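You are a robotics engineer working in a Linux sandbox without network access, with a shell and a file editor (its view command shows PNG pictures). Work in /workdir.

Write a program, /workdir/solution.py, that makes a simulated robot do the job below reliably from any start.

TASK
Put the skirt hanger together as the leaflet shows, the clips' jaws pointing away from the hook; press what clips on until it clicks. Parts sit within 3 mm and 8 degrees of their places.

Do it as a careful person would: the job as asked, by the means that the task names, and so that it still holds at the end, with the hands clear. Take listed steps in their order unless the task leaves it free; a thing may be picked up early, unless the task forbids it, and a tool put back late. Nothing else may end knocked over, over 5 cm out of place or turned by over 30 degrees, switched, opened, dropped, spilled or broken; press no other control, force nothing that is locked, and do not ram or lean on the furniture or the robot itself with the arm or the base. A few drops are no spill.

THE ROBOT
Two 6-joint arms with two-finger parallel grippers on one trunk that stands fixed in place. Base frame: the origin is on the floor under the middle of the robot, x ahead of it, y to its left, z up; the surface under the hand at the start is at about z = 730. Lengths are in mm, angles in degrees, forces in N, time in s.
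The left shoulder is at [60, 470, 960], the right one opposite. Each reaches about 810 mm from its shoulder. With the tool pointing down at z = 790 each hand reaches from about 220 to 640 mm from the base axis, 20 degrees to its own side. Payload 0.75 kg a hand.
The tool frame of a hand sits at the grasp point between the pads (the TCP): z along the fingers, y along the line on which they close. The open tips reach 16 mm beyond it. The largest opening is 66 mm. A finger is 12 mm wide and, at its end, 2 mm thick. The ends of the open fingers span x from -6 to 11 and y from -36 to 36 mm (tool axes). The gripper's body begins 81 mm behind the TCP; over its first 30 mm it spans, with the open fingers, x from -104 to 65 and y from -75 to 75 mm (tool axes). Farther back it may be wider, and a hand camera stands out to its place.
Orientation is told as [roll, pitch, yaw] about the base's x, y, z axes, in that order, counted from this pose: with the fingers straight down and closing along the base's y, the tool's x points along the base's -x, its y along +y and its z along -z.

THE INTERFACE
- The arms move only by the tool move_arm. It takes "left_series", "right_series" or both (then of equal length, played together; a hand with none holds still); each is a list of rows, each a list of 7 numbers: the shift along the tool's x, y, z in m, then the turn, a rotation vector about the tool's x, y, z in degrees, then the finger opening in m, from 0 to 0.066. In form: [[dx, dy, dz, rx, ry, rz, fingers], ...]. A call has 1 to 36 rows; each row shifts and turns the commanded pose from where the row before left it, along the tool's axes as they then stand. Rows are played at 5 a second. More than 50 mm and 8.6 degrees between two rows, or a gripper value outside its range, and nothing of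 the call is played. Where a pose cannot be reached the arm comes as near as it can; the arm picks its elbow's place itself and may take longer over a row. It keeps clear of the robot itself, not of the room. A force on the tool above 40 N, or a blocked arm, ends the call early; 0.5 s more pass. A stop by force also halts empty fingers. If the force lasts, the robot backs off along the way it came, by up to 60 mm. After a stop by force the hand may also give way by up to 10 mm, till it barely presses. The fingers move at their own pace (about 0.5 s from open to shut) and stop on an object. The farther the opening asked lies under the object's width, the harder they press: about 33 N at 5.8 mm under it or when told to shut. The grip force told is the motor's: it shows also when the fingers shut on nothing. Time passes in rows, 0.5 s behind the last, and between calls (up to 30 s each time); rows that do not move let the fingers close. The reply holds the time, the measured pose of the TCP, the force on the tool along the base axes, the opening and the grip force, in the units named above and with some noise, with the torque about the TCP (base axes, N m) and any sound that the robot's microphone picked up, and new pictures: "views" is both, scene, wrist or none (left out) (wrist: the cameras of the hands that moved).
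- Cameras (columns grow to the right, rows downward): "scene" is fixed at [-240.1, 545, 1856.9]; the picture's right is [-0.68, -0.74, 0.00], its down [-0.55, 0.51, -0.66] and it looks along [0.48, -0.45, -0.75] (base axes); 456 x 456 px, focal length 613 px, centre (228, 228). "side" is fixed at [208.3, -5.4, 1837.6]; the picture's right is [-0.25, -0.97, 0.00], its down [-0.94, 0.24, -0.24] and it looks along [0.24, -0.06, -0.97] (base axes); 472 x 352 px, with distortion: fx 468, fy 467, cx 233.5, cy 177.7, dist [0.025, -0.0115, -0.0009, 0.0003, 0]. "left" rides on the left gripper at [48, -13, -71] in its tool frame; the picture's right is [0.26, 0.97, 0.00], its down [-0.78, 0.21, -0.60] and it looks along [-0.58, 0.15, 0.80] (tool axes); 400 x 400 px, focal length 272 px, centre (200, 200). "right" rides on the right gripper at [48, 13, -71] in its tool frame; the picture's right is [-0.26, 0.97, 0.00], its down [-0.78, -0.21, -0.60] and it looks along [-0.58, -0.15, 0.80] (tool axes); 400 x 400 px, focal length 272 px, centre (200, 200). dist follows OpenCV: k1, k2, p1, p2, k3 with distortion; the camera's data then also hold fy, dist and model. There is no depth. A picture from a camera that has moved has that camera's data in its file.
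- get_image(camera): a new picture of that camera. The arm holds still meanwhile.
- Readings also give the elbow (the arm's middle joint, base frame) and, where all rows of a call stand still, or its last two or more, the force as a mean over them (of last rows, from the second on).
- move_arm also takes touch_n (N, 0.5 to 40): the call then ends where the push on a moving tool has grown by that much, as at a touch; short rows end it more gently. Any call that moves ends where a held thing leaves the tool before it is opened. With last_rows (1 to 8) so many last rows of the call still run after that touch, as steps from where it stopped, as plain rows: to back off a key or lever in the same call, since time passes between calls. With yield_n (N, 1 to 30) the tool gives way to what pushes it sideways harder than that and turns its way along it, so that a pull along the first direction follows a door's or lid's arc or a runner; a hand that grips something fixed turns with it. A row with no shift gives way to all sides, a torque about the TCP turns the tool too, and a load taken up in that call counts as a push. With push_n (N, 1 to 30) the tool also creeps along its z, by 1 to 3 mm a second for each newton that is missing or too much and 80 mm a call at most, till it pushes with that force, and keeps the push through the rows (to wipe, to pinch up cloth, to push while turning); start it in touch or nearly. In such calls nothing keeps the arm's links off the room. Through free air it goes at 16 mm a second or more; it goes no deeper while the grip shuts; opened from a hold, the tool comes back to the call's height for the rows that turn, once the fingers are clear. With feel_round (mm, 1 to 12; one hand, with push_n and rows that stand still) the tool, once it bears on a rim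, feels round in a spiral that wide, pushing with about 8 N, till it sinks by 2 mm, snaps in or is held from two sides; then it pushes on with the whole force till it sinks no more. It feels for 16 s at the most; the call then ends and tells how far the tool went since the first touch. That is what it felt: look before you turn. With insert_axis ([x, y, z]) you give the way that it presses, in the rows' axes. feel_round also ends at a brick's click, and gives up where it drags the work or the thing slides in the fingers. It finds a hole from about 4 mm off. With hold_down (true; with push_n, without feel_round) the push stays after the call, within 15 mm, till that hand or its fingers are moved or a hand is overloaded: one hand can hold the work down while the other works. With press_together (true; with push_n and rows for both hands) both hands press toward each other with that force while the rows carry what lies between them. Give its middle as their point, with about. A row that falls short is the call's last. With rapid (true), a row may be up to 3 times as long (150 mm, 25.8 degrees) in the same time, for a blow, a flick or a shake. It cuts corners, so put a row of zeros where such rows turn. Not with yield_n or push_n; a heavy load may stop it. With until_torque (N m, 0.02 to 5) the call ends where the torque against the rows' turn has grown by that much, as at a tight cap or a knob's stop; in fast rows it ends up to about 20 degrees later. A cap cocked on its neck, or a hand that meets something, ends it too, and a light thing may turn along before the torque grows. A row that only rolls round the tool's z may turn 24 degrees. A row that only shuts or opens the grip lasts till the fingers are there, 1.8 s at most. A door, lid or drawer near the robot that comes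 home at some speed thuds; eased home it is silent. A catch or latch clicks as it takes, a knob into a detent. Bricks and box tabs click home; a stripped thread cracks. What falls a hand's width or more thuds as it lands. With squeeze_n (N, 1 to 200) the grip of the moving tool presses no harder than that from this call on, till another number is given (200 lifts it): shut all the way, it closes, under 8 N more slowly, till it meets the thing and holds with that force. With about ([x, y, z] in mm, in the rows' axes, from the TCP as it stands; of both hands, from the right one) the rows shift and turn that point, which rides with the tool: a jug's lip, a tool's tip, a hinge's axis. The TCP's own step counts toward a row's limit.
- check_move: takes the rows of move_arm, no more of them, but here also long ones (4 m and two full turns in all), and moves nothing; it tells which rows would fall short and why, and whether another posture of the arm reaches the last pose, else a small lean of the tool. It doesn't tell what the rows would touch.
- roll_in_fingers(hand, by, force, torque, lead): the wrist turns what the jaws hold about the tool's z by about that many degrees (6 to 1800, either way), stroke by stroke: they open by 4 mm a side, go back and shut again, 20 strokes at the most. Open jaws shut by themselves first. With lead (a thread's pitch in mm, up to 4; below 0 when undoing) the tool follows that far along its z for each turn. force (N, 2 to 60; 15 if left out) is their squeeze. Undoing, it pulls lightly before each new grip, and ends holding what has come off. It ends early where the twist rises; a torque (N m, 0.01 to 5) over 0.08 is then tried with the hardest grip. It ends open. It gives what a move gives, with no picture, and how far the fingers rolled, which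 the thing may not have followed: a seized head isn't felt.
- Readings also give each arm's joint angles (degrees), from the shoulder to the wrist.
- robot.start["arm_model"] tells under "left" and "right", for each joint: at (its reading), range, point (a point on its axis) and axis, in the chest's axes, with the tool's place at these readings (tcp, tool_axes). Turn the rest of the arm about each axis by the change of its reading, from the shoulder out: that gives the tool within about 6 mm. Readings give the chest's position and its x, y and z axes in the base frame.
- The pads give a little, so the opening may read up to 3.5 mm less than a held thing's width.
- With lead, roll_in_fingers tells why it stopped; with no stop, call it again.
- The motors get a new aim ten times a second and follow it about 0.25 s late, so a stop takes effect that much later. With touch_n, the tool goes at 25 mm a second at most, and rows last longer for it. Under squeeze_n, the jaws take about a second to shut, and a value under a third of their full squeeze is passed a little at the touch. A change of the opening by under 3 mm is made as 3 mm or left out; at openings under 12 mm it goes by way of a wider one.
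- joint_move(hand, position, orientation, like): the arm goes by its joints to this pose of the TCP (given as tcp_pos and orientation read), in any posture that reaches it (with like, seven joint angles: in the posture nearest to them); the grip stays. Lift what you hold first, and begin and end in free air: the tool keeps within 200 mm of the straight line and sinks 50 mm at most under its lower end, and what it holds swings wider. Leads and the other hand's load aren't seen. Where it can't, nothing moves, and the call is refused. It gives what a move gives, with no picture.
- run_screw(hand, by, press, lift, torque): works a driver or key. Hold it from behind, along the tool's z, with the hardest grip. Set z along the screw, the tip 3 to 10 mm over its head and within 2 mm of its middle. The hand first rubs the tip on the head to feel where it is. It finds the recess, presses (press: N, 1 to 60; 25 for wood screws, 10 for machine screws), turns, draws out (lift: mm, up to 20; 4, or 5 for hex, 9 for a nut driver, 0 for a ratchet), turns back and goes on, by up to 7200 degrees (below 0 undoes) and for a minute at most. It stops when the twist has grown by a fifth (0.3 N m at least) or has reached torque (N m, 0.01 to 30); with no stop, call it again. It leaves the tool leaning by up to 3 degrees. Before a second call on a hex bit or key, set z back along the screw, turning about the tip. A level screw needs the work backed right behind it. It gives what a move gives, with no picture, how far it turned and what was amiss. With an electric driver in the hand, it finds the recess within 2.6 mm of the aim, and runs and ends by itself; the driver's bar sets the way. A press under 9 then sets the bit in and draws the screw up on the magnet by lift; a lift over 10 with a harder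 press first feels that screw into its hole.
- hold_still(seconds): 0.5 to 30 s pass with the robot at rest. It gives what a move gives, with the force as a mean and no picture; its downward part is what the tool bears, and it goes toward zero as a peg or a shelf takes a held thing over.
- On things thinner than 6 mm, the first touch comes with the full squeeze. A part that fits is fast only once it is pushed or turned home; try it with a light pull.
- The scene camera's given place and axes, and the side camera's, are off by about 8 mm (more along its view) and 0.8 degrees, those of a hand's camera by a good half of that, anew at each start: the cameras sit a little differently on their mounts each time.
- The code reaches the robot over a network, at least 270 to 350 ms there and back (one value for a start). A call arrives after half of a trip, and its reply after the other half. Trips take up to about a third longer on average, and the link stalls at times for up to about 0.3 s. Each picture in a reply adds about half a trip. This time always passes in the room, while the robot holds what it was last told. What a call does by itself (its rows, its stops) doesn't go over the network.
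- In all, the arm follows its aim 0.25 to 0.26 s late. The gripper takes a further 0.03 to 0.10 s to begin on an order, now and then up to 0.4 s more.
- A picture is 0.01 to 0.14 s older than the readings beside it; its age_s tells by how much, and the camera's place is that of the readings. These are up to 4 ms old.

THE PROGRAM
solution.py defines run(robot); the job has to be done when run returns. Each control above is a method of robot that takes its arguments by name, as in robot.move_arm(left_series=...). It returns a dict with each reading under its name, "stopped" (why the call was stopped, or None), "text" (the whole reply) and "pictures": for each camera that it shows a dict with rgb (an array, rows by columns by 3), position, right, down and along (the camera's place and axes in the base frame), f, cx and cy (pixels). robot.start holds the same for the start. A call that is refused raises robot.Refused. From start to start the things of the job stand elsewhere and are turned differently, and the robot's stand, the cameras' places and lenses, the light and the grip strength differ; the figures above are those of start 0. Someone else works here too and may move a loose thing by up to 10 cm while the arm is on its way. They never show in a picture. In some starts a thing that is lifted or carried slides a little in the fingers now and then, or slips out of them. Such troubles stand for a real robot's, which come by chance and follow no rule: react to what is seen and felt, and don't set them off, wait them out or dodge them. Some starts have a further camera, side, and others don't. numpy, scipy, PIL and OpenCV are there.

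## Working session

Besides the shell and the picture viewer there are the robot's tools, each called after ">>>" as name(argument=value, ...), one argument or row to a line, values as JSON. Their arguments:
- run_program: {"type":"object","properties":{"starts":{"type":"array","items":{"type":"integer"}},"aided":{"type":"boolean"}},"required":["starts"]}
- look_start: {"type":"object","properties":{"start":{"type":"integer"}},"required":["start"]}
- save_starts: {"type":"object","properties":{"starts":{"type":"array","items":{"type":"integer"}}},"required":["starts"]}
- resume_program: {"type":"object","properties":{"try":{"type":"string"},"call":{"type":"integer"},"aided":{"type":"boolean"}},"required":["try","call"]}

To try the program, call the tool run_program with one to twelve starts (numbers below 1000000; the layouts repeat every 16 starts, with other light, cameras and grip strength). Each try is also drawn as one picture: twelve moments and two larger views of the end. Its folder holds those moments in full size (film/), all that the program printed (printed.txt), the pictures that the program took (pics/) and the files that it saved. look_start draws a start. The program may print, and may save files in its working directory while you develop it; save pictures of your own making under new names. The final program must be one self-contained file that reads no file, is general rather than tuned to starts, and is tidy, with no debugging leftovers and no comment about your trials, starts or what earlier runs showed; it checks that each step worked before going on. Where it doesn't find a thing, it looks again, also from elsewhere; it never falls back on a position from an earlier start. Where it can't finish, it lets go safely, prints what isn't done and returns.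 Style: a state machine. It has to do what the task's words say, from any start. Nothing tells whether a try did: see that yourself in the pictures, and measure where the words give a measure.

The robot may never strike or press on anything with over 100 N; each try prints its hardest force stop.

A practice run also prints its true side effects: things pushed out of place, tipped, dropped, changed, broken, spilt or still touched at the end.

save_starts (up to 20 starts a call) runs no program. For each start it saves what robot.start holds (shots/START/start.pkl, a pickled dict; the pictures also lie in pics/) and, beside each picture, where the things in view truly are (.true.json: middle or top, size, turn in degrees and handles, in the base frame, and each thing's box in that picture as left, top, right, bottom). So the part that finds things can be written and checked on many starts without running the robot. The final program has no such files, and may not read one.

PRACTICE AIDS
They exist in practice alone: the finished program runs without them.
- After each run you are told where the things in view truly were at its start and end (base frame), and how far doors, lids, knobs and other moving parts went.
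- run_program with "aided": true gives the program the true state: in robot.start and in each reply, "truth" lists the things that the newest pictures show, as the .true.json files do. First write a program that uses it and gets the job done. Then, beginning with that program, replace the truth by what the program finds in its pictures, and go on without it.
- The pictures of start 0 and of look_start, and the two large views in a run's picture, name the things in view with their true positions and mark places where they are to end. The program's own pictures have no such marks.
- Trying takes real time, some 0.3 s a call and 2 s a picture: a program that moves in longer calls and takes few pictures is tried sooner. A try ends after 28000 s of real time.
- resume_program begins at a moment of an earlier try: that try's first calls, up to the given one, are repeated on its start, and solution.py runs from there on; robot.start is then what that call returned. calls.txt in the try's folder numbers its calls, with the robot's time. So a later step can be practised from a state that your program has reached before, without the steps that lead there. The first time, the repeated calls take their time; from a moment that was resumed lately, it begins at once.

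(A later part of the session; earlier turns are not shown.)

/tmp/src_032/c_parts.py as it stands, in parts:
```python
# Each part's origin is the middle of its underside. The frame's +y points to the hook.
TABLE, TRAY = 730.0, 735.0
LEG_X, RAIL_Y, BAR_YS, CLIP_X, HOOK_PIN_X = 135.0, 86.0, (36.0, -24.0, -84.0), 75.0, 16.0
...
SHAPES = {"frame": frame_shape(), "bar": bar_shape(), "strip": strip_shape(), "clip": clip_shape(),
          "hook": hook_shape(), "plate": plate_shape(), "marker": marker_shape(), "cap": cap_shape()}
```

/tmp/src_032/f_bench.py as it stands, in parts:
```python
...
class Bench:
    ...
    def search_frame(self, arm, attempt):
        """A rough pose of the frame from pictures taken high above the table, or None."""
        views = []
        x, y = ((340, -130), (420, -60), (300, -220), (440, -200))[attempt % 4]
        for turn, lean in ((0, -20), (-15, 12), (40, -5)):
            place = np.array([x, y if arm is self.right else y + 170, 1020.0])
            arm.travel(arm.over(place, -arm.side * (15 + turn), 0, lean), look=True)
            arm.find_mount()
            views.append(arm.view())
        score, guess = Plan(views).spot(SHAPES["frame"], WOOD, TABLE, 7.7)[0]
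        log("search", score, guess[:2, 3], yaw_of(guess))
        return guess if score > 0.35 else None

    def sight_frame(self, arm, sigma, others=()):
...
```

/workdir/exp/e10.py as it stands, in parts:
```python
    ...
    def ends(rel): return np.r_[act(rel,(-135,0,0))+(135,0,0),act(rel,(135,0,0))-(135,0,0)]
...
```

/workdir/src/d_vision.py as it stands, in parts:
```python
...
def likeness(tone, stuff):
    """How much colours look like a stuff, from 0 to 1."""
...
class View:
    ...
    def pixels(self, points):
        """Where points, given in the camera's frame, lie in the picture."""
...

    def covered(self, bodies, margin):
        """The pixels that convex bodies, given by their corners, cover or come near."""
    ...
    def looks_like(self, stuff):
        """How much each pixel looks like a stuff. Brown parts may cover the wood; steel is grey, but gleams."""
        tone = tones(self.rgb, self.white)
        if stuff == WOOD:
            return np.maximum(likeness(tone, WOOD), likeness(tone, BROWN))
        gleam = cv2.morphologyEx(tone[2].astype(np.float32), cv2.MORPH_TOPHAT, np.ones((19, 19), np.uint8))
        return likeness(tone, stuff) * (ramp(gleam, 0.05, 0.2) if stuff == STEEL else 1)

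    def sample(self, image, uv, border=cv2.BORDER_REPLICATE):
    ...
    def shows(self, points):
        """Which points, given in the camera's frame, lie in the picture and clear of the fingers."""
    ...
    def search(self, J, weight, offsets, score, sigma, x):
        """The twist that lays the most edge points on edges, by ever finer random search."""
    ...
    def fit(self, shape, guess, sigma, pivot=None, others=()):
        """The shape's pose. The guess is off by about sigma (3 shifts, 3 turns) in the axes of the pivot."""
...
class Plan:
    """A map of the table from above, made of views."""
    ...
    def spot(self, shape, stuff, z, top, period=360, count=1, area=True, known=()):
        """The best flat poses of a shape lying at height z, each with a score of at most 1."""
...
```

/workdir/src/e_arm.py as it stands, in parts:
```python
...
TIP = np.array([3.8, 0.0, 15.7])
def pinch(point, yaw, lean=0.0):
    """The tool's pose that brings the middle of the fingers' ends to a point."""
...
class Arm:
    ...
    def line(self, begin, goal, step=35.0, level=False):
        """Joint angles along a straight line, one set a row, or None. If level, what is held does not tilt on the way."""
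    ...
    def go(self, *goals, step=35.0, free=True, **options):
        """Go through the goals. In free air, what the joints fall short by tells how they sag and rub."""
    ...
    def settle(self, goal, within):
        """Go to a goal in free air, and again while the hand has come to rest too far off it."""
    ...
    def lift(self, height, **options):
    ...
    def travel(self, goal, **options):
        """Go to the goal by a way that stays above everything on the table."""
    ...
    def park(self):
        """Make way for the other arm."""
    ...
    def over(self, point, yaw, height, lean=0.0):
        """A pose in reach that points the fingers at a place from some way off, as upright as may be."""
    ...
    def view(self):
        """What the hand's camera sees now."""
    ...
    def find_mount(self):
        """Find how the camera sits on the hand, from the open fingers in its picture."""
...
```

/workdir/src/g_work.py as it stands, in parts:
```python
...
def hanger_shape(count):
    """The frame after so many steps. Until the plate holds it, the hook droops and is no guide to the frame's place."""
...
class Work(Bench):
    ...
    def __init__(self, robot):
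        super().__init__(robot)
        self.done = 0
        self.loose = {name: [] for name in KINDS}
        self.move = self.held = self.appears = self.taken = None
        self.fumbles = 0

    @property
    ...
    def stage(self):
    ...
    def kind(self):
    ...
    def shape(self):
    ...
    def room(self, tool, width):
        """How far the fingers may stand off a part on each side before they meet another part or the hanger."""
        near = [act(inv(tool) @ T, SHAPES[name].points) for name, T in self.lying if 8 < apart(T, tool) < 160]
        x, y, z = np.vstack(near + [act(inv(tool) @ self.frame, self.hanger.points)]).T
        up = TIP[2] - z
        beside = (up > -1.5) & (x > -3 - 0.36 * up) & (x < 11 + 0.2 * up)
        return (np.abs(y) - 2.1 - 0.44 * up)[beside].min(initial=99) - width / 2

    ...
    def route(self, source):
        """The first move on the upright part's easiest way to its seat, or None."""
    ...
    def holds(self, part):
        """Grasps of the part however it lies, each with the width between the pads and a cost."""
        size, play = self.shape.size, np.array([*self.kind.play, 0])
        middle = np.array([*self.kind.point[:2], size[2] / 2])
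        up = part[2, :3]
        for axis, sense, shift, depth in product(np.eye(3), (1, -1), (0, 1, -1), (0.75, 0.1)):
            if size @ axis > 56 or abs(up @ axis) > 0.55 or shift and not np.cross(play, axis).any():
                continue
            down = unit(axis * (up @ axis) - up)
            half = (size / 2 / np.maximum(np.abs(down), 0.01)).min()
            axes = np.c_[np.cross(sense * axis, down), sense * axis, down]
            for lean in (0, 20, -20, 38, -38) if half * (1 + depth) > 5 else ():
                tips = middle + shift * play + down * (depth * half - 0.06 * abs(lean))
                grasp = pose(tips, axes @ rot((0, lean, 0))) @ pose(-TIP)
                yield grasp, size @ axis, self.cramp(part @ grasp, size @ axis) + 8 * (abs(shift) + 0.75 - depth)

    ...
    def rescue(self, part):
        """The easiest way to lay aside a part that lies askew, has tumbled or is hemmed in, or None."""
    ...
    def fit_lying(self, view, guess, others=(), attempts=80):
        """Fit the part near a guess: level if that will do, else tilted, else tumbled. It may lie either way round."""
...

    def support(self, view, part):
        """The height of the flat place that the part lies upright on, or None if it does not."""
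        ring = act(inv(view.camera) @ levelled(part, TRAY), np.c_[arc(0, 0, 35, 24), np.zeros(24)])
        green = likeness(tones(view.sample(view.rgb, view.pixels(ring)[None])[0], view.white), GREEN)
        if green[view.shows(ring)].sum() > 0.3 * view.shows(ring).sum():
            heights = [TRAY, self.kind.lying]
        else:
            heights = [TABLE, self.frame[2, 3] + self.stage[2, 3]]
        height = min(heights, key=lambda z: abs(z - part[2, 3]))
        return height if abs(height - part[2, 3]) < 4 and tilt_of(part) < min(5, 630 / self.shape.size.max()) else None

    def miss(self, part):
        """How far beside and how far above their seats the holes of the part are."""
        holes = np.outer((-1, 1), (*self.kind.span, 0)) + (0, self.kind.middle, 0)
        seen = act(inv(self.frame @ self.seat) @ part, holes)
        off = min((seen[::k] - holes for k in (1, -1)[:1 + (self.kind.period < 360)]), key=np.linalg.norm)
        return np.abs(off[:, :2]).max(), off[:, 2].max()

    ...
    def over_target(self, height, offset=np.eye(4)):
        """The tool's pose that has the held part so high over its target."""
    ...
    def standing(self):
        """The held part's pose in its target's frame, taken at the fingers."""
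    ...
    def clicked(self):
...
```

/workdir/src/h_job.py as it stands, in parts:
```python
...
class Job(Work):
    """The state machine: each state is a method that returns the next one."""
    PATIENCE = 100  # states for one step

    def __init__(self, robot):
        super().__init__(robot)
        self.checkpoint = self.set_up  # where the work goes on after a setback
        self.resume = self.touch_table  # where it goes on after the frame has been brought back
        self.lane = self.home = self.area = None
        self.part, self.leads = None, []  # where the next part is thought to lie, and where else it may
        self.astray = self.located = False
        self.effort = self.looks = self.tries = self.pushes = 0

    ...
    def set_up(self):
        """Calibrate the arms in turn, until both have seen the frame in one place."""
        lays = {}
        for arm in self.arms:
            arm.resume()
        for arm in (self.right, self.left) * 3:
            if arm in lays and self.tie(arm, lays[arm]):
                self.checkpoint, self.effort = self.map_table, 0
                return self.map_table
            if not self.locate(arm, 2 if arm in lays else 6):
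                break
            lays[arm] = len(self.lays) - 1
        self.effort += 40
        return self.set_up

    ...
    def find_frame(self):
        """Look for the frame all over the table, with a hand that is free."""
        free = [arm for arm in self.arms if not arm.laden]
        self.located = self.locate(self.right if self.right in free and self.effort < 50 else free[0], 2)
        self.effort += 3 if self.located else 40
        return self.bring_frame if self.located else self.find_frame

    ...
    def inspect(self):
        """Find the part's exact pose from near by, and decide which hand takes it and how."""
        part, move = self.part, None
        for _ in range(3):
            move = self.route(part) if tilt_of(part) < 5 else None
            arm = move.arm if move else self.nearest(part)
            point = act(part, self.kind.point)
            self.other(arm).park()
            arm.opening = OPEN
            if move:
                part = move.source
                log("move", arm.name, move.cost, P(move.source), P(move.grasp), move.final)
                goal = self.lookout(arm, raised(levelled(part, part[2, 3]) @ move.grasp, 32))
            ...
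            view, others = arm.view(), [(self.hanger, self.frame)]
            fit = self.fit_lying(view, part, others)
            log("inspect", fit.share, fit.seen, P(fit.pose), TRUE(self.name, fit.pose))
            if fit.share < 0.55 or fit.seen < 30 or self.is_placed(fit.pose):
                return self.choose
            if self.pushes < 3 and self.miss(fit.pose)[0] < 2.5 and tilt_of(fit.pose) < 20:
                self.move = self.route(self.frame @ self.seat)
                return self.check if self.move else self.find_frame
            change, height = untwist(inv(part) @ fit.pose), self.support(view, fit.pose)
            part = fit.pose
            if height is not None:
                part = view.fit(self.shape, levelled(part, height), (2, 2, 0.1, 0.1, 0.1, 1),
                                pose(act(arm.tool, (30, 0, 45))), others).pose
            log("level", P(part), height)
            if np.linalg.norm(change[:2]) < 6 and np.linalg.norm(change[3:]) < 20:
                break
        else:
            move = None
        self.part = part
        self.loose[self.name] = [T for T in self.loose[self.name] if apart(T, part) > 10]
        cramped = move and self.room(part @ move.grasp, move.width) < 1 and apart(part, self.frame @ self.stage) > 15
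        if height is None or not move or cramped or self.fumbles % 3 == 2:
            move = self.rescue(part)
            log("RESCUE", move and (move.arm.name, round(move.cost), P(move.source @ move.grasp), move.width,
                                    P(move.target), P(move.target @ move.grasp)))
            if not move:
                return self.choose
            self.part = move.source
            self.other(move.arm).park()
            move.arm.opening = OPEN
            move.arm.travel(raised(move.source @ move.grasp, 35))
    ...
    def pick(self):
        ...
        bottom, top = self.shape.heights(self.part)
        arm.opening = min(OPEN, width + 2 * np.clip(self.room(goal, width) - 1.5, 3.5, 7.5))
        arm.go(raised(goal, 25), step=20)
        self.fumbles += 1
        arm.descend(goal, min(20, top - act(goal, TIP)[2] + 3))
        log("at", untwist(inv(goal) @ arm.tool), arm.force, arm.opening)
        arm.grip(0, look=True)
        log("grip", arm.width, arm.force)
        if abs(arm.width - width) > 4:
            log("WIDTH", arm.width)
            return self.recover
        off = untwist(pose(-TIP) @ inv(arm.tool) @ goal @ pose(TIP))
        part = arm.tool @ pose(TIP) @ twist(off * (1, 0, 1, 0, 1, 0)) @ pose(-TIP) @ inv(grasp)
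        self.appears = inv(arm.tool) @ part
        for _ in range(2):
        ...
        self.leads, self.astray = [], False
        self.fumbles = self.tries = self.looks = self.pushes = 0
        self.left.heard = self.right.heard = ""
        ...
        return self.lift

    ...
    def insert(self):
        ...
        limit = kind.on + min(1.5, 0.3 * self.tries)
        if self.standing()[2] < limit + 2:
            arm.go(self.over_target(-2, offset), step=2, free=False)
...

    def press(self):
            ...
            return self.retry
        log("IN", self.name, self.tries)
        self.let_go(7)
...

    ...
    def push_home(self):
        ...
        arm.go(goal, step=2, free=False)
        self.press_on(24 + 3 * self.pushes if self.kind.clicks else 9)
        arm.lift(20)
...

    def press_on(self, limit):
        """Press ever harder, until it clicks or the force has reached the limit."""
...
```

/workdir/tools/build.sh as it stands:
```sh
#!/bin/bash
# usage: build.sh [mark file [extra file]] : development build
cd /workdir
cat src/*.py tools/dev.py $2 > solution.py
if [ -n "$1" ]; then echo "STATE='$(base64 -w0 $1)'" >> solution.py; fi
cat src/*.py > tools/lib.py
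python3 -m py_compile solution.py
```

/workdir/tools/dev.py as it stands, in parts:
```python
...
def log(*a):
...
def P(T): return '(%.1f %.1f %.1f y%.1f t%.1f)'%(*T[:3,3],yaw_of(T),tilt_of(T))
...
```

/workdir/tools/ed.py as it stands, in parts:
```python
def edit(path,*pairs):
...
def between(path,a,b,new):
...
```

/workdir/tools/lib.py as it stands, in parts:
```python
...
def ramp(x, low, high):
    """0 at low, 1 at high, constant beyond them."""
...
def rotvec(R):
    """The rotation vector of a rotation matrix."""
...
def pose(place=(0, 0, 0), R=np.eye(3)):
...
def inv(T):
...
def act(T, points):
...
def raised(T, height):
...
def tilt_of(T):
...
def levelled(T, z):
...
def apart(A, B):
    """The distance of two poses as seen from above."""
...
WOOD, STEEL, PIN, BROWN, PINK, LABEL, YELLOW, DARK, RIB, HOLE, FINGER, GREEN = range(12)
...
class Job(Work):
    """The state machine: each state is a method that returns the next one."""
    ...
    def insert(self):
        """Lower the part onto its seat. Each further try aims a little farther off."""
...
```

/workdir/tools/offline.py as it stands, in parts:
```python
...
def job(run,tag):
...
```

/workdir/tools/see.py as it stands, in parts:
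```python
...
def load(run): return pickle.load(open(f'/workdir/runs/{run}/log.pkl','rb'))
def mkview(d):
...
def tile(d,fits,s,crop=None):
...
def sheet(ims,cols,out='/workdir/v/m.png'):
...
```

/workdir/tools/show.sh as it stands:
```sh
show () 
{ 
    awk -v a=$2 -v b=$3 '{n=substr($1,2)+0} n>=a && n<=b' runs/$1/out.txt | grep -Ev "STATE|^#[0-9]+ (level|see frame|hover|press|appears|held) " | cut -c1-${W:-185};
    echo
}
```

View /workdir/v/m.png

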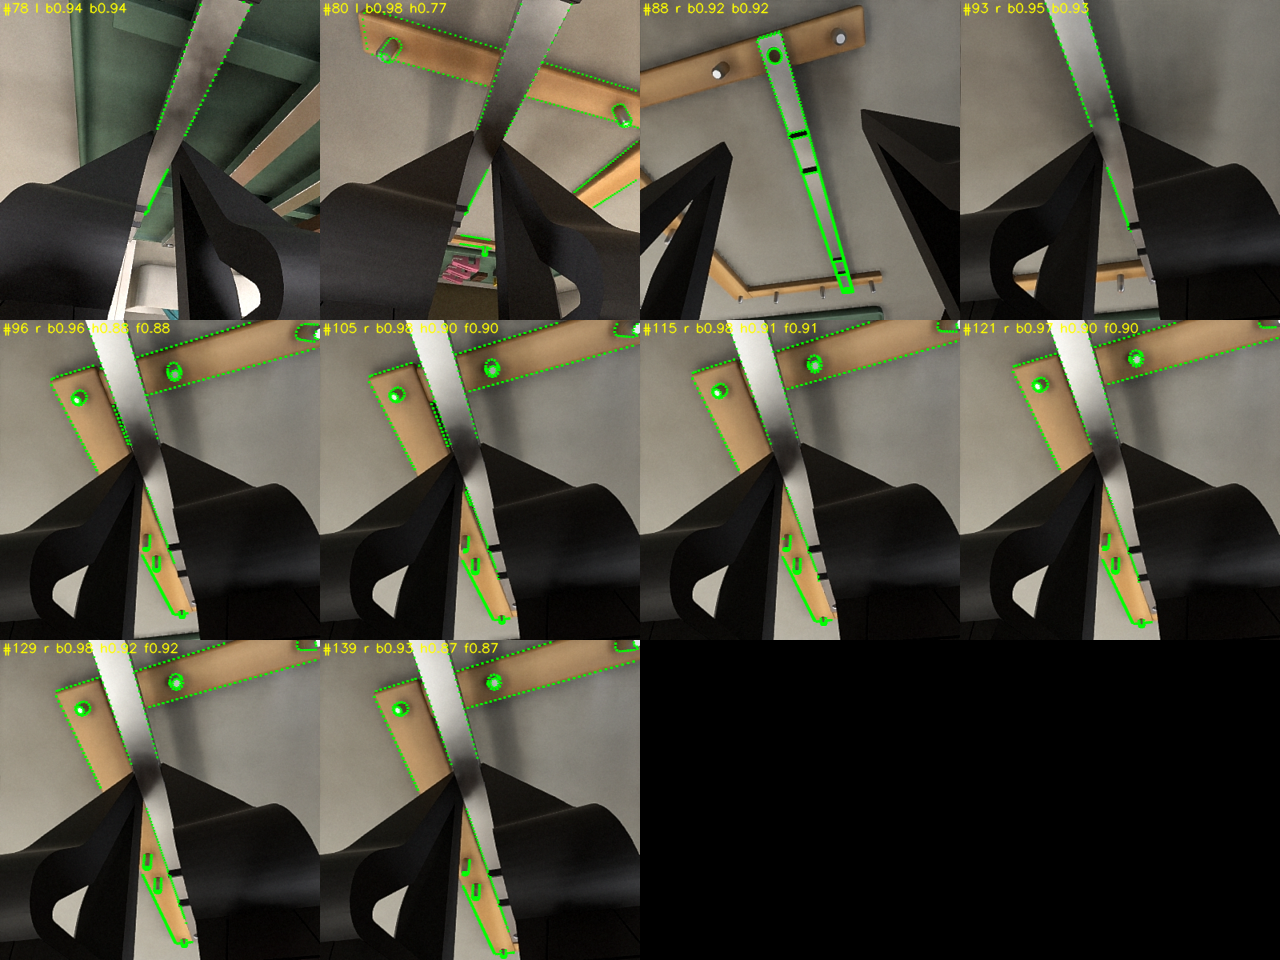

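```bash
cd /workdir && . tools/show.sh; n=$(grep -m1 "STATE set_aside" runs/033_start112/out.txt | cut -d' ' -f1 | tr -d '#'); awk -v a=$n '{n=substr($1,2)+0} n>=a-2 && n<=a+30' runs/033_start112/out.txt | grep -Ev "STATE|see frame" | cut -c1-130 | head -14; tail -4 runs/033_start112/out.txt | cut -c1-200; echo; for n in 354 396 432 505; do W=150 show 033_start123 $((n-2)) $n | grep -E "inspect|RESCUE"; done; awk '/MARK 13 /,/MARK 14 /' runs/033_start127/out.txt | grep -Ev "STATE|see frame|level" | cut -c1-140 | head -44
```

```text
#182 hover [-2.79  0.31 15.84 -0.18  0.07 -0.3 ] 
#183 probe [-5.71  3.   13.71  0.34  0.56 -0.16] [ 0.5  0.  11.2]
#185 held 0.76 134.51 [-0.05 -0.29  1.97 -0.14 -8.27  0.2 ] 10.8
#190 laid [ 0.75 -1.19  0.94 -0.17 -0.23  0.14]
#192 move right 1.49 (323.3 -90.8 736.9 y90.4 t0.0) (3.8 0.0 14.2 y0.0 t180.0) True
#193 inspect 0.92 297.74 (324.0 -90.7 737.3 y90.2 t0.4) 
#193 level (324.1 -90.8 737.0 y90.2 t0.0) 737.02
#197 at [ 0.32 -0.21 -1.89  0.02 -0.18 -0.09] [-3.2 -5.3  2.7] 26.8
#198 grip 10.8 [-3.4 -3.4  1.7]
#198 appears [ 0.58 -0.13  0.61 -0.02 -0.96 -0.22] 0.97
#200 held 0.97 94.44 [ 0.62 -0.14  0.12 -0.01 -0.32  0.03] 10.8
#206 hover [-0.32  0.4  17.    0.12  0.12 -0.01] 
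#207 probe [-0.17  1.34  7.65  0.08  0.04  0.12] [ 0.1 -0.2  2.3]
#209 held 0.98 96.04 [ 1.21 -0.15 -0.04 -0.02 -0.24  0.02] 10.8
#343 see frame right 248.43 0.86 [-0.01  0.    0.    0.04  0.03  0.  ]
#343 STATE insert bar
#345      t=773.3 move_arm STOP stopped in row 9 (right hand): the force on the tool changed by as much as was asked; the commanded pose now lies on the row's line, as far along as the tool got {}
#348 END 0 t= 779.8 cpu 21

#354 inspect 0.84 190.55 (415.4 -322.7 739.3 y-86.0 t0.3) 
#354 RESCUE ('right', 0, '(412.5 -322.9 757.3 y4.0 t179.8)', np.float64(23.6), '(85.9 148.0 0.0 y90.0 t0.0)', '(88.8 148.0 18.1 y0.0 t179.8)')
#395 inspect 0.96 185.18 (434.6 -377.6 738.0 y117.1 t1.8) 
#396 inspect 0.94 181.67 (434.8 -376.1 739.3 y117.4 t0.5) 
#396 RESCUE ('right', 0, '(432.3 -373.3 757.3 y-62.6 t179.9)', np.float64(47.0), '(85.9 148.0 0.0 y90.0 t0.0)', '(85.0 151.9 18.0 y90.0 t179.5)')
#431 inspect 0.9 143.32 (337.5 -396.1 739.3 y-94.9 t0.4) 
#432 inspect 0.82 183.49 (338.0 -395.9 739.2 y-95.1 t0.5) 
#432 RESCUE ('right', 0, '(338.5 -399.6 757.3 y84.9 t179.7)', np.float64(47.0), '(85.0 148.9 0.0 y180.0 t0.0)', '(81.1 148.0 18.0 y180.0 t179.6)')
#504 inspect 0.85 191.76 (416.2 -472.0 740.2 y-87.8 t0.2) 
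#505 inspect 0.8 186.22 (415.9 -472.0 740.0 y-88.1 t0.4) 
#505 RESCUE ('right', 0, '(420.6 -471.8 758.0 y-178.1 t179.7)', np.float64(23.6), '(85.9 148.0 0.0 y90.0 t0.0)', '(81.2 148.0 18.0 y-180.0 t179.7)')
#504 MARK 13 t= 1125.6 cpu 39
#504 move right 2.42 (526.0 -458.0 735.0 y90.0 t0.0) (-0.0 -3.8 22.7 y0.0 t180.0) True
#505 inspect 0.99 120.15 (527.5 -457.4 732.3 y89.7 t0.4) 
#508 at [ 0.17  0.92  1.75 -0.22  0.26 -0.05] [-6.6 -0.1  1.7] 40.7
#509 grip 25.2 [-5.3 -0.8  1.8]
#509 appears [-1.9   0.01  2.06  0.3  -0.94  0.  ] 0.97
#511 held 0.94 98.14 [-0.03 -0.09 -0.24  0.01 -0.29  0.07] 25.2
#518 hover [ 0.01 -0.45 15.28 -0.18 -0.01 -0.  ] 
#519 probe [ 1.6  -2.38 12.58 -0.67 -0.33 -0.09] [-2.7 -1.4  5.9]
#521 held 0.92 97.96 [ 0.   -0.07 -0.06  0.12 -0.24  0.09] 25.2
#523 hover [-0.87 -0.16 16.58 -0.4   0.01 -0.03] 
#524 probe [ 0.02  0.21 12.07 -0.01  0.22 -0.03] [-10.   -9.4  11.4]
#526 held 0.9 98.17 [-0.01 -0.05 -0.21  0.07 -0.19 -0.02] 25.2
#530 hover [-0.29 -0.32 16.91  0.1  -0.15 -0.01] 
#531 probe [ 1.47 -0.95  5.09  0.11 -0.26 -0.09] [-3.7 -2.6  2.3]
#532 down [ 1.66 -1.58  2.   -0.29 -0.38 -0.07] [ 3.9  3.4 10.9]
#533 press [ 1.25 -1.47  0.91 -0.49 -0.29 -0.06] [ 1.5  0.6 14.4]
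#534 press [ 1.26 -1.54  0.62 -0.69 -0.3   0.05] [-3.2 -2.8 19.2]
#535 press [ 1.11 -1.72  0.43 -0.89 -0.11  0.16] [ 0.7  0.6 26.3]
#536 press [ 0.96 -1.59  0.13 -0.8  -0.    0.16] [-0.5 -0.5 29.7]
#537 IN marker 2
#540 CHECK marker 0.86 [-0.57 -2.39 -1.06  0.58 -0.08 -0.58] 
#546 press [ 0.17 -0.08 11.39 -0.37  0.05  0.08] [ 2.2  0.1 12.3]
#547 press [ 0.17 -0.17 11.18 -0.37  0.05  0.08] [-1.4 -1.5 18.1]
#548 press [ 0.1  -0.28 11.09 -0.38  0.24  0.08] [-5.4 -5.1 23.9]
#549 press [-0.07 -0.2  11.2  -0.67  0.23  0.19] [ 0.2  0.3 31.3]
#552 CHECK marker 0.95 [ 0.24 -3.55 -1.18  0.46 -0.04 -0.87] 
#555 found [(0.61, '(500.0 -106.0 738.0 y90.0 t0.0)'), (0.3, '(590.0 178.0 738.0 y70.0 t0.0)'), (0.3, '(386.0 -76.0 738.0 y110.0 t0.0)')]
#555 move right 78.8 (500.0 -106.0 738.0 y90.0 t0.0) (0.0 3.8 22.7 y0.0 t180.0) True
#556 inspect 0.92 133.58 (501.9 -102.4 734.2 y89.1 t0.2) 
#556 RESCUE ('right', 77, '(505.7 -102.5 757.4 y179.1 t180.0)', np.float64(25.7), '(85.0 148.0 0.0 y135.0 t0.0)', '(87.7 150.7 23.2 y45.0 t1
#566 SETBACK pick:1646 descend:832
#573 found [(0.3, '(366.0 -264.0 738.0 y90.0 t0.0)'), (0.24, '(230.0 -548.0 738.0 y70.0 t0.0)'), (0.22, '(402.0 -260.0 738.0 y0.0 t0.0)')]
#578 found [(0.63, '(498.0 -106.0 738.0 y90.0 t0.0)'), (0.3, '(370.0 8.0 738.0 y90.0 t0.0)'), (0.29, '(390.0 -438.0 738.0 y110.0 t0.0)')]
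#578 move right 80.03 (498.0 -106.0 738.0 y90.0 t0.0) (-0.0 -3.8 22.7 y0.0 t180.0) True
#579 inspect 0.84 128.38 (501.4 -103.5 734.1 y88.8 t0.2) 
#579 RESCUE ('right', 85, '(497.6 -103.5 757.3 y-1.2 t180.0)', np.float64(25.7), '(85.0 148.0 0.0 y90.0 t0.0)', '(81.1 148.0 23.2 y180.0 t17
#583 at [-0.46 -0.84 -1.43 -0.19  0.13  0.31] [-8.1 -6.9  2.2] 32.7
#584 grip 25.2 [-9.5 -8.3  2.3]
#584 appears [ 0.13 -0.17  0.13  0.25 -1.4  -0.26] 0.87
#587 held 0.83 105.71 [-0.03  0.01 -0.03  0.13  0.41 -0.02] 25.2
#591 laid [ 0.17  0.67 -1.57 -0.05 -0.   -0.11]
#593 move right 4.04 (531.1 -190.5 730.3 y-0.6 t0.0) (0.0 3.8 22.7 y0.0 t180.0) True
#594 inspect 0.93 134.38 (531.3 -190.5 728.7 y-1.2 t0.3) 
```

```bash
cd /workdir && cat > tools/hs.py <<'E'
import sys,glob,re,collections
import numpy as np
W=collections.defaultdict(list)
for pre in sys.argv[1:]:
  for r in sorted(glob.glob('/workdir/runs/%s*'%pre)):
    name=None;D=collections.defaultdict(list);z=None
    for l in open(r+'/out.txt'):
        t=l.split()
        if len(t)<2: continue
        if t[1]=='STATE': name=t[3]
        if t[1]=='inspect': z=float(t[6]); y=float(t[5])
        if t[1]=='level':
            h=float(t[-1]) if t[-1]!='None' else 735
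            last=z-h
        if t[1]=='grip': W[name].append(float(t[2]))
        if t[1]=='appears':
            v=[float(x) for x in re.search(r'\[(.*?)\]',l)[1].split()]
            if abs(y)>200 or y<-290: D[name].append('%.0f/%.0f'%(last,v[2]))
    print(r[-8:],' '.join(k[:2]+':'+','.join(v[:4]) for k,v in D.items()))
for k,v in W.items(): print(k,sorted(set(v)))
E
python3 tools/hs.py 032 033
```

```text
2_start2 ba:2/-0,3/-1 st:0/-0,1/-0 cl:3/-2,3/-2,2/-3,3/-2 ho:1/-1 pl:-2/1 ma:0/1 ca:-1/-0,2/8
2_start3 ba:3/-1,3/-2 st:2/-2,2/-1 cl:2/-1,1/-1,1/-1,1/-2 ho:-0/-1 pl:-2/1 ma:0/1 ca:-2/1,-8/-2
2_start5 ba:3/-0,3/-1 st:2/-3,1/-3 cl:1/-1,2/-2,3/-2,2/-2 ho:0/-1,1/-1 pl:-3/0 ma:-1/1 ca:-2/1,-2/1
2_start6 ba:1/0 st:-0/0,-0/0 cl:1/-1,2/-1,1/-1,1/-1 ho:-1/0 pl:-2/2 ma:-2/3 ca:-3/3,-3/3
2_start7 ba:1/1,0/1 st:1/-1,1/-1 cl:2/-1,2/-1,2/-1,1/-2 ho:-0/-1 pl:0/0 ma:-1/1 ca:-2/1,-1/2
2_start8 st:-2/2,-2/3 cl:2/-2,1/-1,2/-1,2/-1 ho:-1/-0 pl:-1/1 ma:-2/3 ca:-2/0,-3/3
start112 
start113 ba:2/0,2/0 st:2/-2,3/-2 cl:1/-1,1/0,1/-0,1/-0 ho:-1/0 pl:-3/2 ma:-2/3 ca:-4/4,-2/3
start116 ba:2/-1,0/0 st:1/-0,1/0 cl:2/-1,3/-2,3/-2,2/-2 ho:-2/0 pl:-2/1 ma:-0/2 ca:-3/3,-3/3
start121 ba:0/1,2/1 st:0/-2,0/-2 cl:1/-2,2/-2,2/-2,2/-3 ho:1/-1 pl:1/-1 ma:0/0 ca:-0/1,-1/1
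start122 ba:1/1,1/1 st:1/-1,-0/-1 cl:1/-2,2/-1,2/-1,2/-1 ho:-0/-1 pl:-3/1 ma:-0/1 ca:-2/1,3/-4
start123 ba:1/2,1/2 st:0/-0,1/-1 cl:4/-3,4/2,4/-0,4/1 ho:3/-3 pl:1/-2 ma:2/-2 ca:1/-1,2/-1
start124 ba:-2/1,-0/2 st:-2/3,-3/1 cl:2/-2,2/-2,2/-2,2/-2 ho:1/-1 pl:-3/1 ma:-0/1 ca:-1/1,-0/1
start125 ba:1/0
start126 ba:2/0 st:1/-0,-0/0 cl:2/-2,3/-2,3/-3,2/-2 ho:1/-1 pl:-0/-0 ma:1/0 ca:-1/1,-1/1
start127 ba:2/-0,2/-1 st:0/-1,-0/-1 cl:1/-1,2/-1,1/-1,1/-0 ho:-1/0 pl:-3/2 ma:-3/2 ca:-3/3,-3/3
bar [0.0, 10.8, 10.9, 11.0]
strip [16.7, 16.8, 16.9]
clip [23.2, 46.7, 46.8, 46.9, 47.0]
hook [52.6, 52.8, 52.9, 53.0]
plate [22.6, 22.8, 22.9, 23.0]
marker [25.0, 25.1, 25.2, 25.4]
cap [20.3, 20.4, 20.5, 20.6, 20.7, 20.8, 20.9, 21.0, 21.1, 24.0, 24.9]
```

```bash
cd /workdir; python3 - <<'E'
import json,glob
t=json.load(open(glob.glob('/workdir/shots/0/pics/*scene.true.json')[0]))
t=t['things'] if isinstance(t,dict) else t
print(sorted({x['name'] for x in t}))
E
cat > /tmp/t4.py <<'E'
import sys
sys.path.insert(0,'/workdir/tools')
from see import *
ims=[]
for run,ns in (('033_start123',(656,662,664)),('033_start122',(631,637))):
    calls,D,V,F=load(run)
    for n in ns:
        d=[d for d in V if d['n']==n][0]
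        ims.append(tile(d,[],1.6,(60,40,320,300)))
sheet(ims,3)
E
python3 /tmp/t4.py
```

```text
['clip bar', 'corner cap', 'hanger frame', 'hanger hook', 'head plate', 'side strip', 'size marker', 'skirt clip']
```

View /workdir/v/m.png

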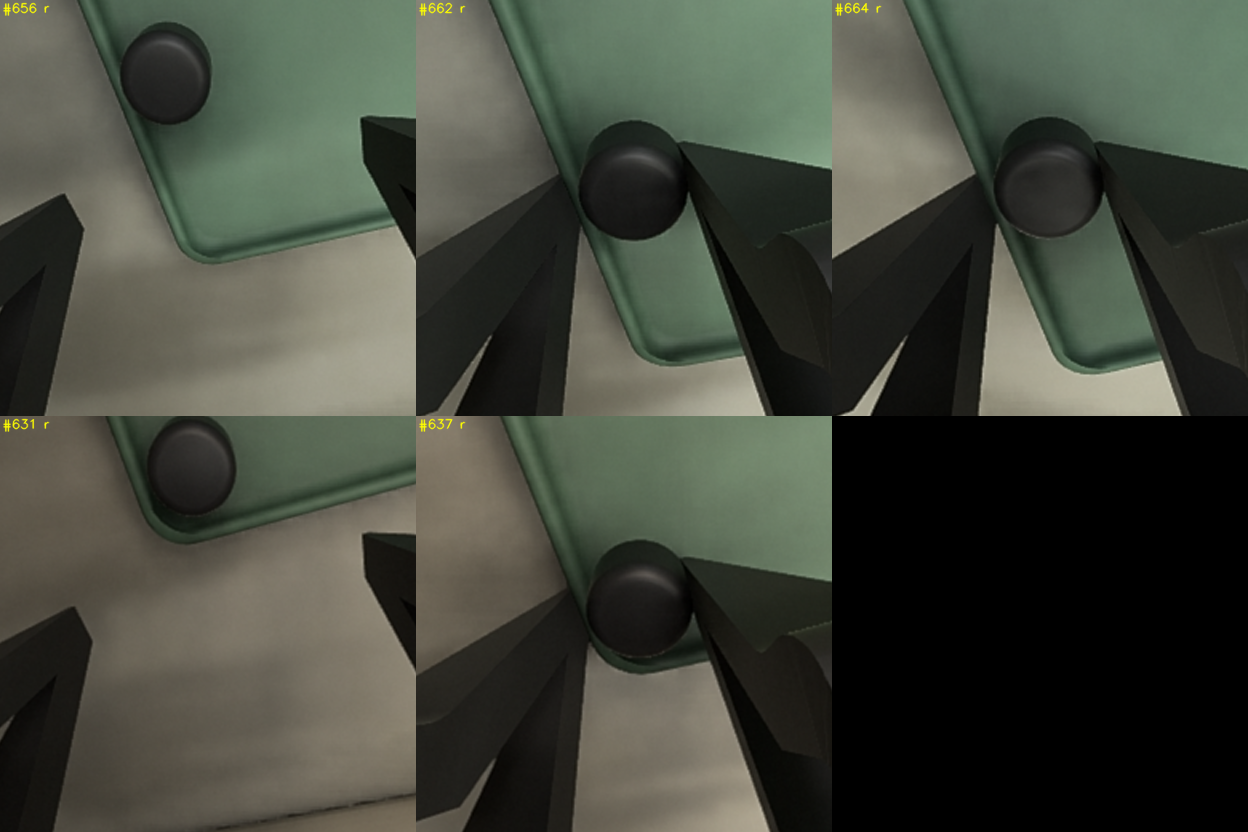

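```bash
cd /workdir && cat > /tmp/x.py <<'E'
def _exp(self):
    arm=self.right; self.left.park()
    for y in (-490,-497,-504,-511,-518,-525,-532,-545):
        goal=pinch((520,y,735),-90)
        arm.opening=0
        arm.travel(raised(goal,14)); arm.settle(raised(goal,12),1)
        z=act(arm.tool,TIP)[2]
        arm.go(raised(goal,-7),step=1.5,free=False)
        log('touch',act(arm.tool,TIP),arm.force)
        arm.lift(20)
Job.choose=_exp
E
tools/build.sh runs/033_start123/mark_ready.pkl /tmp/x.py; grep "MARK ready" runs/033_start123/out.txt
```

```text
#92 MARK ready t= 304.9 cpu 15
```

>>> resume_program(
  try="033_start123",
  call=92,
)

```text
start 123: the program ran to its end; ended at 392 s after 46 calls; force stops 0; side effects: none; picture: runs/034_start123/film.png
truly, at the start (base frame, mm): hanger frame middle [437.0, -6.0, 741.0], turned -174.0 degrees; clip bar middle [450.0, 180.0, 748.0], turned 0.0 degrees; clip bar middle [450.0, 223.0, 748.0], turned 0.0 degrees; clip bar middle [450.0, 266.0, 748.0], turned 0.0 degrees; side strip middle [450.0, 310.0, 747.0], turned -90.0 degrees; side strip middle [450.0, 356.0, 747.0], turned -90.0 degrees; skirt clip middle [335.0, -321.0, 745.0], turned -86.0 degrees; skirt clip middle [335.0, -394.0, 745.0], turned -95.0 degrees; skirt clip middle [335.0, -470.0, 745.0], turned -88.0 degrees; skirt clip middle [413.0, -321.0, 745.0], turned -86.0 degrees; skirt clip middle [430.0, -377.0, 745.0], turned 118.0 degrees; skirt clip middle [413.0, -470.0, 745.0], turned -88.0 degrees; hanger hook middle [534.0, -340.0, 746.0], turned -90.0 degrees; head plate middle [472.0, -455.0, 739.0], turned -90.0 degrees; size marker middle [523.0, -455.0, 743.0], turned -90.0 degrees; corner cap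 middle [575.0, -425.0, 742.0], turned 0.0 degrees
truly, at the end (base frame, mm): hanger frame middle [370.0, -88.0, 741.0], turned -90.0 degrees; clip bar middle [450.0, 180.0, 748.0], turned 0.0 degrees; clip bar middle [450.0, 223.0, 748.0], turned 0.0 degrees; clip bar middle [450.0, 266.0, 748.0], turned 0.0 degrees; side strip middle [450.0, 310.0, 747.0], turned -90.0 degrees; side strip middle [450.0, 356.0, 747.0], turned -90.0 degrees; skirt clip middle [349.0, -324.0, 745.0], turned -85.0 degrees; skirt clip middle [350.0, -398.0, 745.0], turned -94.0 degrees; skirt clip middle [351.0, -474.0, 745.0], turned -87.0 degrees; skirt clip middle [427.0, -323.0, 745.0], turned -85.0 degrees; skirt clip middle [445.0, -379.0, 745.0], turned 119.0 degrees; skirt clip middle [429.0, -473.0, 745.0], turned -87.0 degrees; hanger hook middle [548.0, -340.0, 746.0], turned -89.0 degrees; head plate middle [488.0, -456.0, 739.0], turned -89.0 degrees; size marker middle [539.0, -456.0, 743.0], turned -89.0 degrees; corner cap middle [590.0, -425.0, 742.0], turned 1.0 degrees
```

```bash
cd /workdir && grep touch runs/034_start123/out.txt
```

```text
#5 touch [ 521.36 -490.56  737.06] [-7.2  0.2 16.7]
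#12 touch [ 520.85 -496.87  737.36] [-6.1 -1.  17.4]
#17 touch [ 523.16 -504.59  737.2 ] [-9.3 -0.7 15.4]
#23 touch [ 528.29 -513.76  743.15] [-9.   1.  22.1]
#29 touch [ 526.3  -518.75  743.09] [-11.6   0.7  26.5]
#35 touch [ 522.33 -526.06  743.19] [-4.7  2.1 22.7]
#39 touch [ 519.24 -531.45  732.54] [ 0.1 -0.9 11.8]
#45 touch [ 519.12 -545.54  732.33] [-1.1  0.1 10.8]
```

```bash
cd /workdir && awk '{n=substr($1,2)+0} n>=44 && n<=62' runs/033_start116/out.txt | grep -Ev "^#[0-9]+ (bar|strip|clip|hook|plate|marker|cap) " | cut -c1-130 | head -16; echo;  awk '{n=substr($1,2)+0} n>=40 && n<=80' runs/033_start123/out.txt | grep -Ev "^#[0-9]+ (bar|strip|clip|hook|plate|marker|cap|sight|gripped) " | cut -c1-130 | head -24; echo; awk '/MARK 5 /,/RESCUE/' runs/033_start113/out.txt | grep -Ev "STATE|level" | cut -c1-130 | sed -n 5,30p
```

```text
#53 SETBACK bring_frame:1531 drag_frame:1129 descend:832
#53 STATE recover bar
#55 STATE find_frame bar
#58 search 0.91 [504. -28.] 92.78
#59 sight right 360.47 0.9 [ 0.74 -0.89  1.83  0.21  0.49 -0.37]
#60 sight right 351.02 0.76 [-0.34  1.06  3.35  0.6  -1.43 -0.11]
#60 STATE bring_frame bar
#60 drag right (-53.2 86.0 19.2 y180.0 t160.0) 34 34
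#61 see frame right 190.78 0.88 [ 2.9   0.54  3.58  0.14 -0.7   0.02]

#40 see frame right 482.74 0.89 [-0.89  0.43 -0.06 -0.12  0.06 -0.19]
#52 dragged 25.2 [ 6.1  4.9 -2.6]
#55 see frame right 429.54 0.91 [-1.9  -3.66  1.39 -0.19  0.07 -0.51]
#55 STATE bring_frame bar
#55 STATE touch_table bar
#57 see frame left 431.59 0.91 [ 0.74 -0.39  0.59 -0.29  0.    0.03]
#59 sound left [328.62   4.88 730.  ] 0.65 [-9.4 14.7 17.2]
#60 error [-1.03 -0.14  0.37  2.13  0.28 -1.28  1.42  1.28  1.39  0.06  0.01  0.03 -0.29]
#62 see frame right 384.12 0.02 [ 0.25  0.91 -0.47  0.27 -0.03  0.06]
#62 STATE find_frame bar
#65 search 0.93 [ 450. -108.] -91.96
#67 STATE bring_frame bar
#67 drag right (135.0 -50.2 17.2 y0.0 t180.0) 5 5
#68 see frame right 327.2 0.81 [ 0.61  0.02  0.78  0.03 -0.22 -0.2 ]
#76 dragged 17.1 [ 4.7  4.2 -3.1]
#79 see frame right 317.46 0.91 [ 0.42  0.85 -0.4   0.13 -0.43 -0.13]
#79 STATE bring_frame bar
#79 STATE touch_table bar

#310 inspect 0.8 192.15 (409.0 -325.5 736.4 y-81.8 t0.5) 
#315 at [ 0.88  1.61 -0.71 -0.18  0.36 -0.07] [ 0.1 -0.5  2.2] 62.0
#316 grip 46.8 [0.8 0.  2.2]
#316 appears [ 0.05 -0.06 -0.78 -0.2   0.89 -0.13] 0.86
#318 held 0.91 170.3 [ 0.1  -0.03  0.27 -0.23  0.33  0.2 ] 46.8
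#318 see frame right 410.22 0.69 [-2.75  0.9  -0.54  0.05  0.27 -0.  ]
#325 hover [-1.8   1.77 17.72  0.55  0.44  0.19] 
#326 probe [-2.72  3.05 14.83  0.74  0.44  0.39] [-5.3 -8.4 18.1]
#329 held 0.84 167.14 [-0.4  -0.06 -0.76 -0.55 -8.69 -0.1 ] 46.8
#329 see frame right 405.44 0.61 [-0.76 -0.19  0.78  0.2   0.02 -0.34]
#336 hover [-2.38  1.31 16.52  0.36  0.52 -0.04] 
#337 probe [-0.04 -0.85  4.98 -0.14 -0.08  0.01] [-6.6 -9.2  6.1]
#338 down [-0.92 -0.2   4.96  0.06  0.13 -0.06] [-0.4  0.1 11. ]
#339 press [-1.52  0.35  4.85 -0.04  0.12 -0.08] [-4.8 -5.8 17.5]
#340 press [-2.32  0.68  3.49 -0.14  0.42 -0.29] [-0.4 -0.4 21.9]
#341 press [-2.85  0.55  1.63 -0.14  0.83 -0.37] [-4.1 -5.3 26. ]
#342 press [-2.64  0.6   1.13 -0.23  0.83 -0.49] [ 4.   4.1 33.7]
#343 IN clip 1
#346 see frame right 464.27 0.62 [ 3.39  1.22 -0.87 -0.16 -0.26 -0.29]
#346 CHECK clip 0.94 [-5.88  0.15  6.23  8.93 11.79  0.48] 
#349 found [(0.81, '(398.0 -34.0 738.0 y90.9 t0.0)'), (0.33, '(440.0 252.0 738.0 y-5.5 t0.0)'), (0.33, '(184.0 122.0 738.0 y-96.4 
#349 move right 106.18 (398.0 -34.0 738.0 y90.9 t0.0) (-3.8 0.9 19.7 y0.0 t180.0) True
#350 inspect 0.89 150.53 (398.0 -26.7 737.8 y-90.3 t13.8) 
#351 inspect 0.88 171.26 (397.0 -28.7 737.9 y-90.5 t12.7) 
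#351 RESCUE ('right', 7, '(395.1 -34.3 761.8 y88.9 t173.4)', np.float64(47.0), '(85.6 148.6 0.0 y135.0 t0.0)', '(84.3 148.7 24.5 y
```

```bash
cd /workdir
cat > /tmp/e.py <<'E'
import sys
sys.path.insert(0,'/workdir/tools')
from ed import *
edit('src/c_parts.py','TABLE, TRAY = 730.0, 735.0','TABLE, TRAY, TRAY_RIM = 730.0, 735.0, 741.0')
between('src/g_work.py','    def support(','    def miss(','''    def flatten(self, view, part, others):
        """The part's pose if it lies flat and upright, or None."""
        if tilt_of(part) > min(5, 630 / self.shape.size.max()):
            return None
        floor = min(TABLE, TRAY, self.kind.lying, self.frame[2, 3] + self.stage[2, 3], key=lambda z: abs(z - part[2, 3]))
        return view.fit(self.shape, levelled(part, 0.35 * floor + 0.65 * part[2, 3]), (2, 2, 0.1, 0.1, 0.1, 1),
                        pose(act(view.camera, (0, 0, 90))), others).pose

    def find_rim(self, view, part):
        """Take note of a tray's rim near the part: it is where the green ends."""
        xs, ys = (part[k, 3] + np.arange(-70, 71, 2) for k in (0, 1))
        cells = np.dstack([*np.meshgrid(xs, ys), np.full((71, 71), TRAY_RIM)])
        points = act(inv(view.camera), cells)
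        uv = view.pixels(points)
        shown = view.shows(points) & (view.sample(view.covered([act(part, self.shape.corners)], 3), uv) == 0)
        green = (shown & (view.sample(view.looks_like(GREEN), uv) > 0.5)).astype(np.uint8)
        tray = np.zeros_like(green)
        if green.sum() > 60:
            cv2.fillConvexPoly(tray, cv2.convexHull(cv2.findNonZero(green)), 1)
        outside = (shown & (tray == 0)).astype(np.uint8)
        self.rim = cells[cv2.dilate(outside, np.ones((5, 5), np.uint8)) & tray > 0]

''')
edit('src/g_work.py','''        self.fumbles = 0
''','''        self.rim, self.fumbles = np.zeros((0, 3)), 0
''','''before they meet another part or the hanger."""''','''before they meet something."""''',
'''np.vstack(near + [act(inv(tool) @ self.frame, self.hanger.points)]).T''','''np.vstack([*near, act(inv(tool), self.rim), act(inv(tool) @ self.frame, self.hanger.points)]).T''',
'(0.75, 0.1)):','(0.75, 0.1, -0.25)):')
edit('src/d_vision.py','''        return likeness(tone, stuff) * (ramp(gleam, 0.05, 0.2) if stuff == STEEL else 1)''','''        return likeness(tone, stuff) * (ramp(gleam, 0.05, 0.2) if stuff == STEEL else 1)''')
between('src/h_job.py','''            change, height = untwist''','''            move = self.rescue(part)''','''            change, flattened = inv(part) @ fit.pose, self.flatten(view, fit.pose, others)
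            part = fit.pose if flattened is None else flattened
            self.find_rim(view, part)
            room = self.room(part @ move.grasp, move.width) if move else np.inf
            log("level", P(part), flattened is not None, room, len(self.rim))
            if np.linalg.norm(change[:2, 3]) < 6 and np.linalg.norm(rotvec(change[:3, :3])) < 20 and (look or room > 3):
                break
        else:
            move = None
        self.part = part
        self.loose[self.name] = [T for T in self.loose[self.name] if apart(T, part) > 10]
        cramped = room < 1.5 and apart(part, self.frame @ self.stage) > 15
        if flattened is None or not move or cramped or self.fumbles % 3 == 2:
''')
edit('src/h_job.py','''        for _ in range(3):
            move = self.route(part)''','''        for look in range(3):
            move = self.route(part)''',
'if abs(arm.width - width) > 4:','if not width - 3.5 < arm.width < width + 1.2:',
'PATIENCE = 100','PATIENCE = 200',
'''        self.effort += 40
        return self.set_up''','''        self.effort += 80
        return self.set_up''',
'''            self.effort += 40
            return self.map_table''','''            self.effort += 80
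            return self.map_table''',
'self.effort < 50 else','self.effort < 100 else','3 if self.located else 40','6 if self.located else 80','self.effort += 4\n','self.effort += 8\n',
'self.effort = self.looks = self.tries = self.pushes = 0','self.effort = self.looks = self.tries = self.presses = self.pushes = 0',
'self.fumbles = self.tries = self.looks = self.pushes = 0','self.fumbles = self.tries = self.looks = self.presses = self.pushes = 0',
'self.press_on(24 + 3 * self.pushes if self.kind.clicks else 9)','self.press_on(min(30, 18 + 6 * self.pushes) if self.kind.clicks else 9)')
between('src/h_job.py','''        if self.standing()[2] < limit + 2:''','''        log("IN"''','''        if self.standing()[2] < max(kind.rim - 2, limit + 2):
            arm.go(self.over_target(-2, offset), step=2, free=False)
            log("down", self.standing(), arm.force)
        return self.press if self.standing()[2] < limit else self.retry

    def press(self):
        """Press the part home and let go of it, unless it still stands too high or has yet to click."""
        self.part, self.astray = self.target, True
        for _ in range(2 * (self.name == "marker")):
            if abs(self.standing()[1]) > 0.7:
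                self.arm.go(self.over_target(self.standing()[2] + 0.5), free=False)
                log("slid", self.standing(), self.arm.force)
        self.presses += 1
        self.press_on(min(30, 18 + 6 * self.presses) if self.kind.clicks else 6)
        if not self.clicked() and (self.standing()[2] > self.kind.on or self.kind.clicks and self.presses < 3):
            return self.retry
''')
between('src/f_bench.py','''        views = []
        x, y = ((340''','''        log("search"''','''        x, y = ((340, -130), (420, -60), (300, -220), (440, -200))[attempt % 4]
        place, views = np.array([x, y if arm is self.right else y + 170, 1020.0]), []
        for turn, lean in ((0, -20), (-15, 12), (40, -5)):
            goal = arm.over(place, -arm.side * (15 + turn), 0, lean)
            if goal is not None:
                arm.travel(goal, look=True)
                arm.find_mount()
                views.append(arm.view())
        score, guess = Plan(views).spot(SHAPES["frame"], WOOD, TABLE, 7.7)[0]
''')
E
python3 /tmp/e.py && tools/build.sh && cat > /tmp/t3.py <<'E'
import sys,time,glob
sys.path.insert(0,'/workdir/tools')
from offline import *
ims=[]
for run,n,tag in (('033_start123',656,15),('033_start122',631,15),('032_start2',679,15),('032_start3',489,15),('033_start124',None,5),('033_start124',None,6),('033_start112',68,'ready'),('033_start126',None,3)):
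    calls,D,V,F=load(run)
    if n is None:
        m=[int(l.split()[0][1:]) for l in open(f'/workdir/runs/{run}/out.txt') if 'MARK %s '%tag in l][0]
        n=min(d['n'] for d in V if d['n']>m)
    k=[i for i,d in enumerate(V) if d['n']==n]; fs=[f for f in F if f['view'] in k and not f['shape'].startswith('h')]
    J=job(run,tag); J.hanger=hanger_shape(J.done); v=mkview(V[k[0]])
    f=J.fit_lying(v,fs[0]['guess']); part=J.flatten(v,f.pose,()); J.find_rim(v,part)
    J.loose[J.name]=[T for T in J.loose[J.name] if apart(T,part)>10]
    m=J.route(part); r=J.rescue(part)
    print(run,n,J.name,part[:3,3],len(J.rim),'route room %.1f'%J.room(m.source@m.grasp,m.width),'rescue room %.1f tips z %.1f'%(J.room(r.source@r.grasp,r.width),act(r.source@r.grasp,TIP)[2]))
    im=tile(V[k[0]],[],0.8)
    for p in v.pixels(act(inv(v.camera),J.rim))*0.8: cv2.circle(im,(int(p[0]),int(p[1])),1,(255,0,0),-1)
    for s in (-1,1):
        a,b=v.pixels(act(inv(v.camera)@m.source@m.grasp,[(-1,s*(m.width/2+5),15.7),(9,s*(m.width/2+5),15.7)]))*0.8
        cv2.line(im,tuple(a.astype(int)),tuple(b.astype(int)),(0,0,255),2)
    ims.append(im)
sheet(ims,4)
E
python3 /tmp/t3.py
```

```text
033_start123 656 cap [ 551.65 -505.1   736.01] 161 route room 44.6 rescue room 11.3 tips z 737.8
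033_start122 631 cap [ 538.02 -506.02  733.64] 130 route room 1.6 rescue room 2.0 tips z 742.4
032_start2 679 cap [ 632.83 -497.17  729.7 ] 148 route room 16.6 rescue room 10.3 tips z 731.4
032_start3 489 cap [ 639.29 -506.67  728.75] 130 route room 88.2 rescue room 88.1 tips z 730.5
033_start124 423 clip [ 406.95 -301.02  736.54] 136 route room 34.7 rescue room 11.0 tips z 738.9
033_start124 441 clip [ 328.23 -321.35  736.61] 144 route room 14.8 rescue room 32.8 tips z 738.9
033_start112 68 bar [437.46 186.6  745.17] 165 route room 26.3 rescue room 27.9 tips z 747.4
033_start126 277 strip [451.49 262.82 743.43] 12 route room 24.4 rescue room 23.8 tips z 744.5
```

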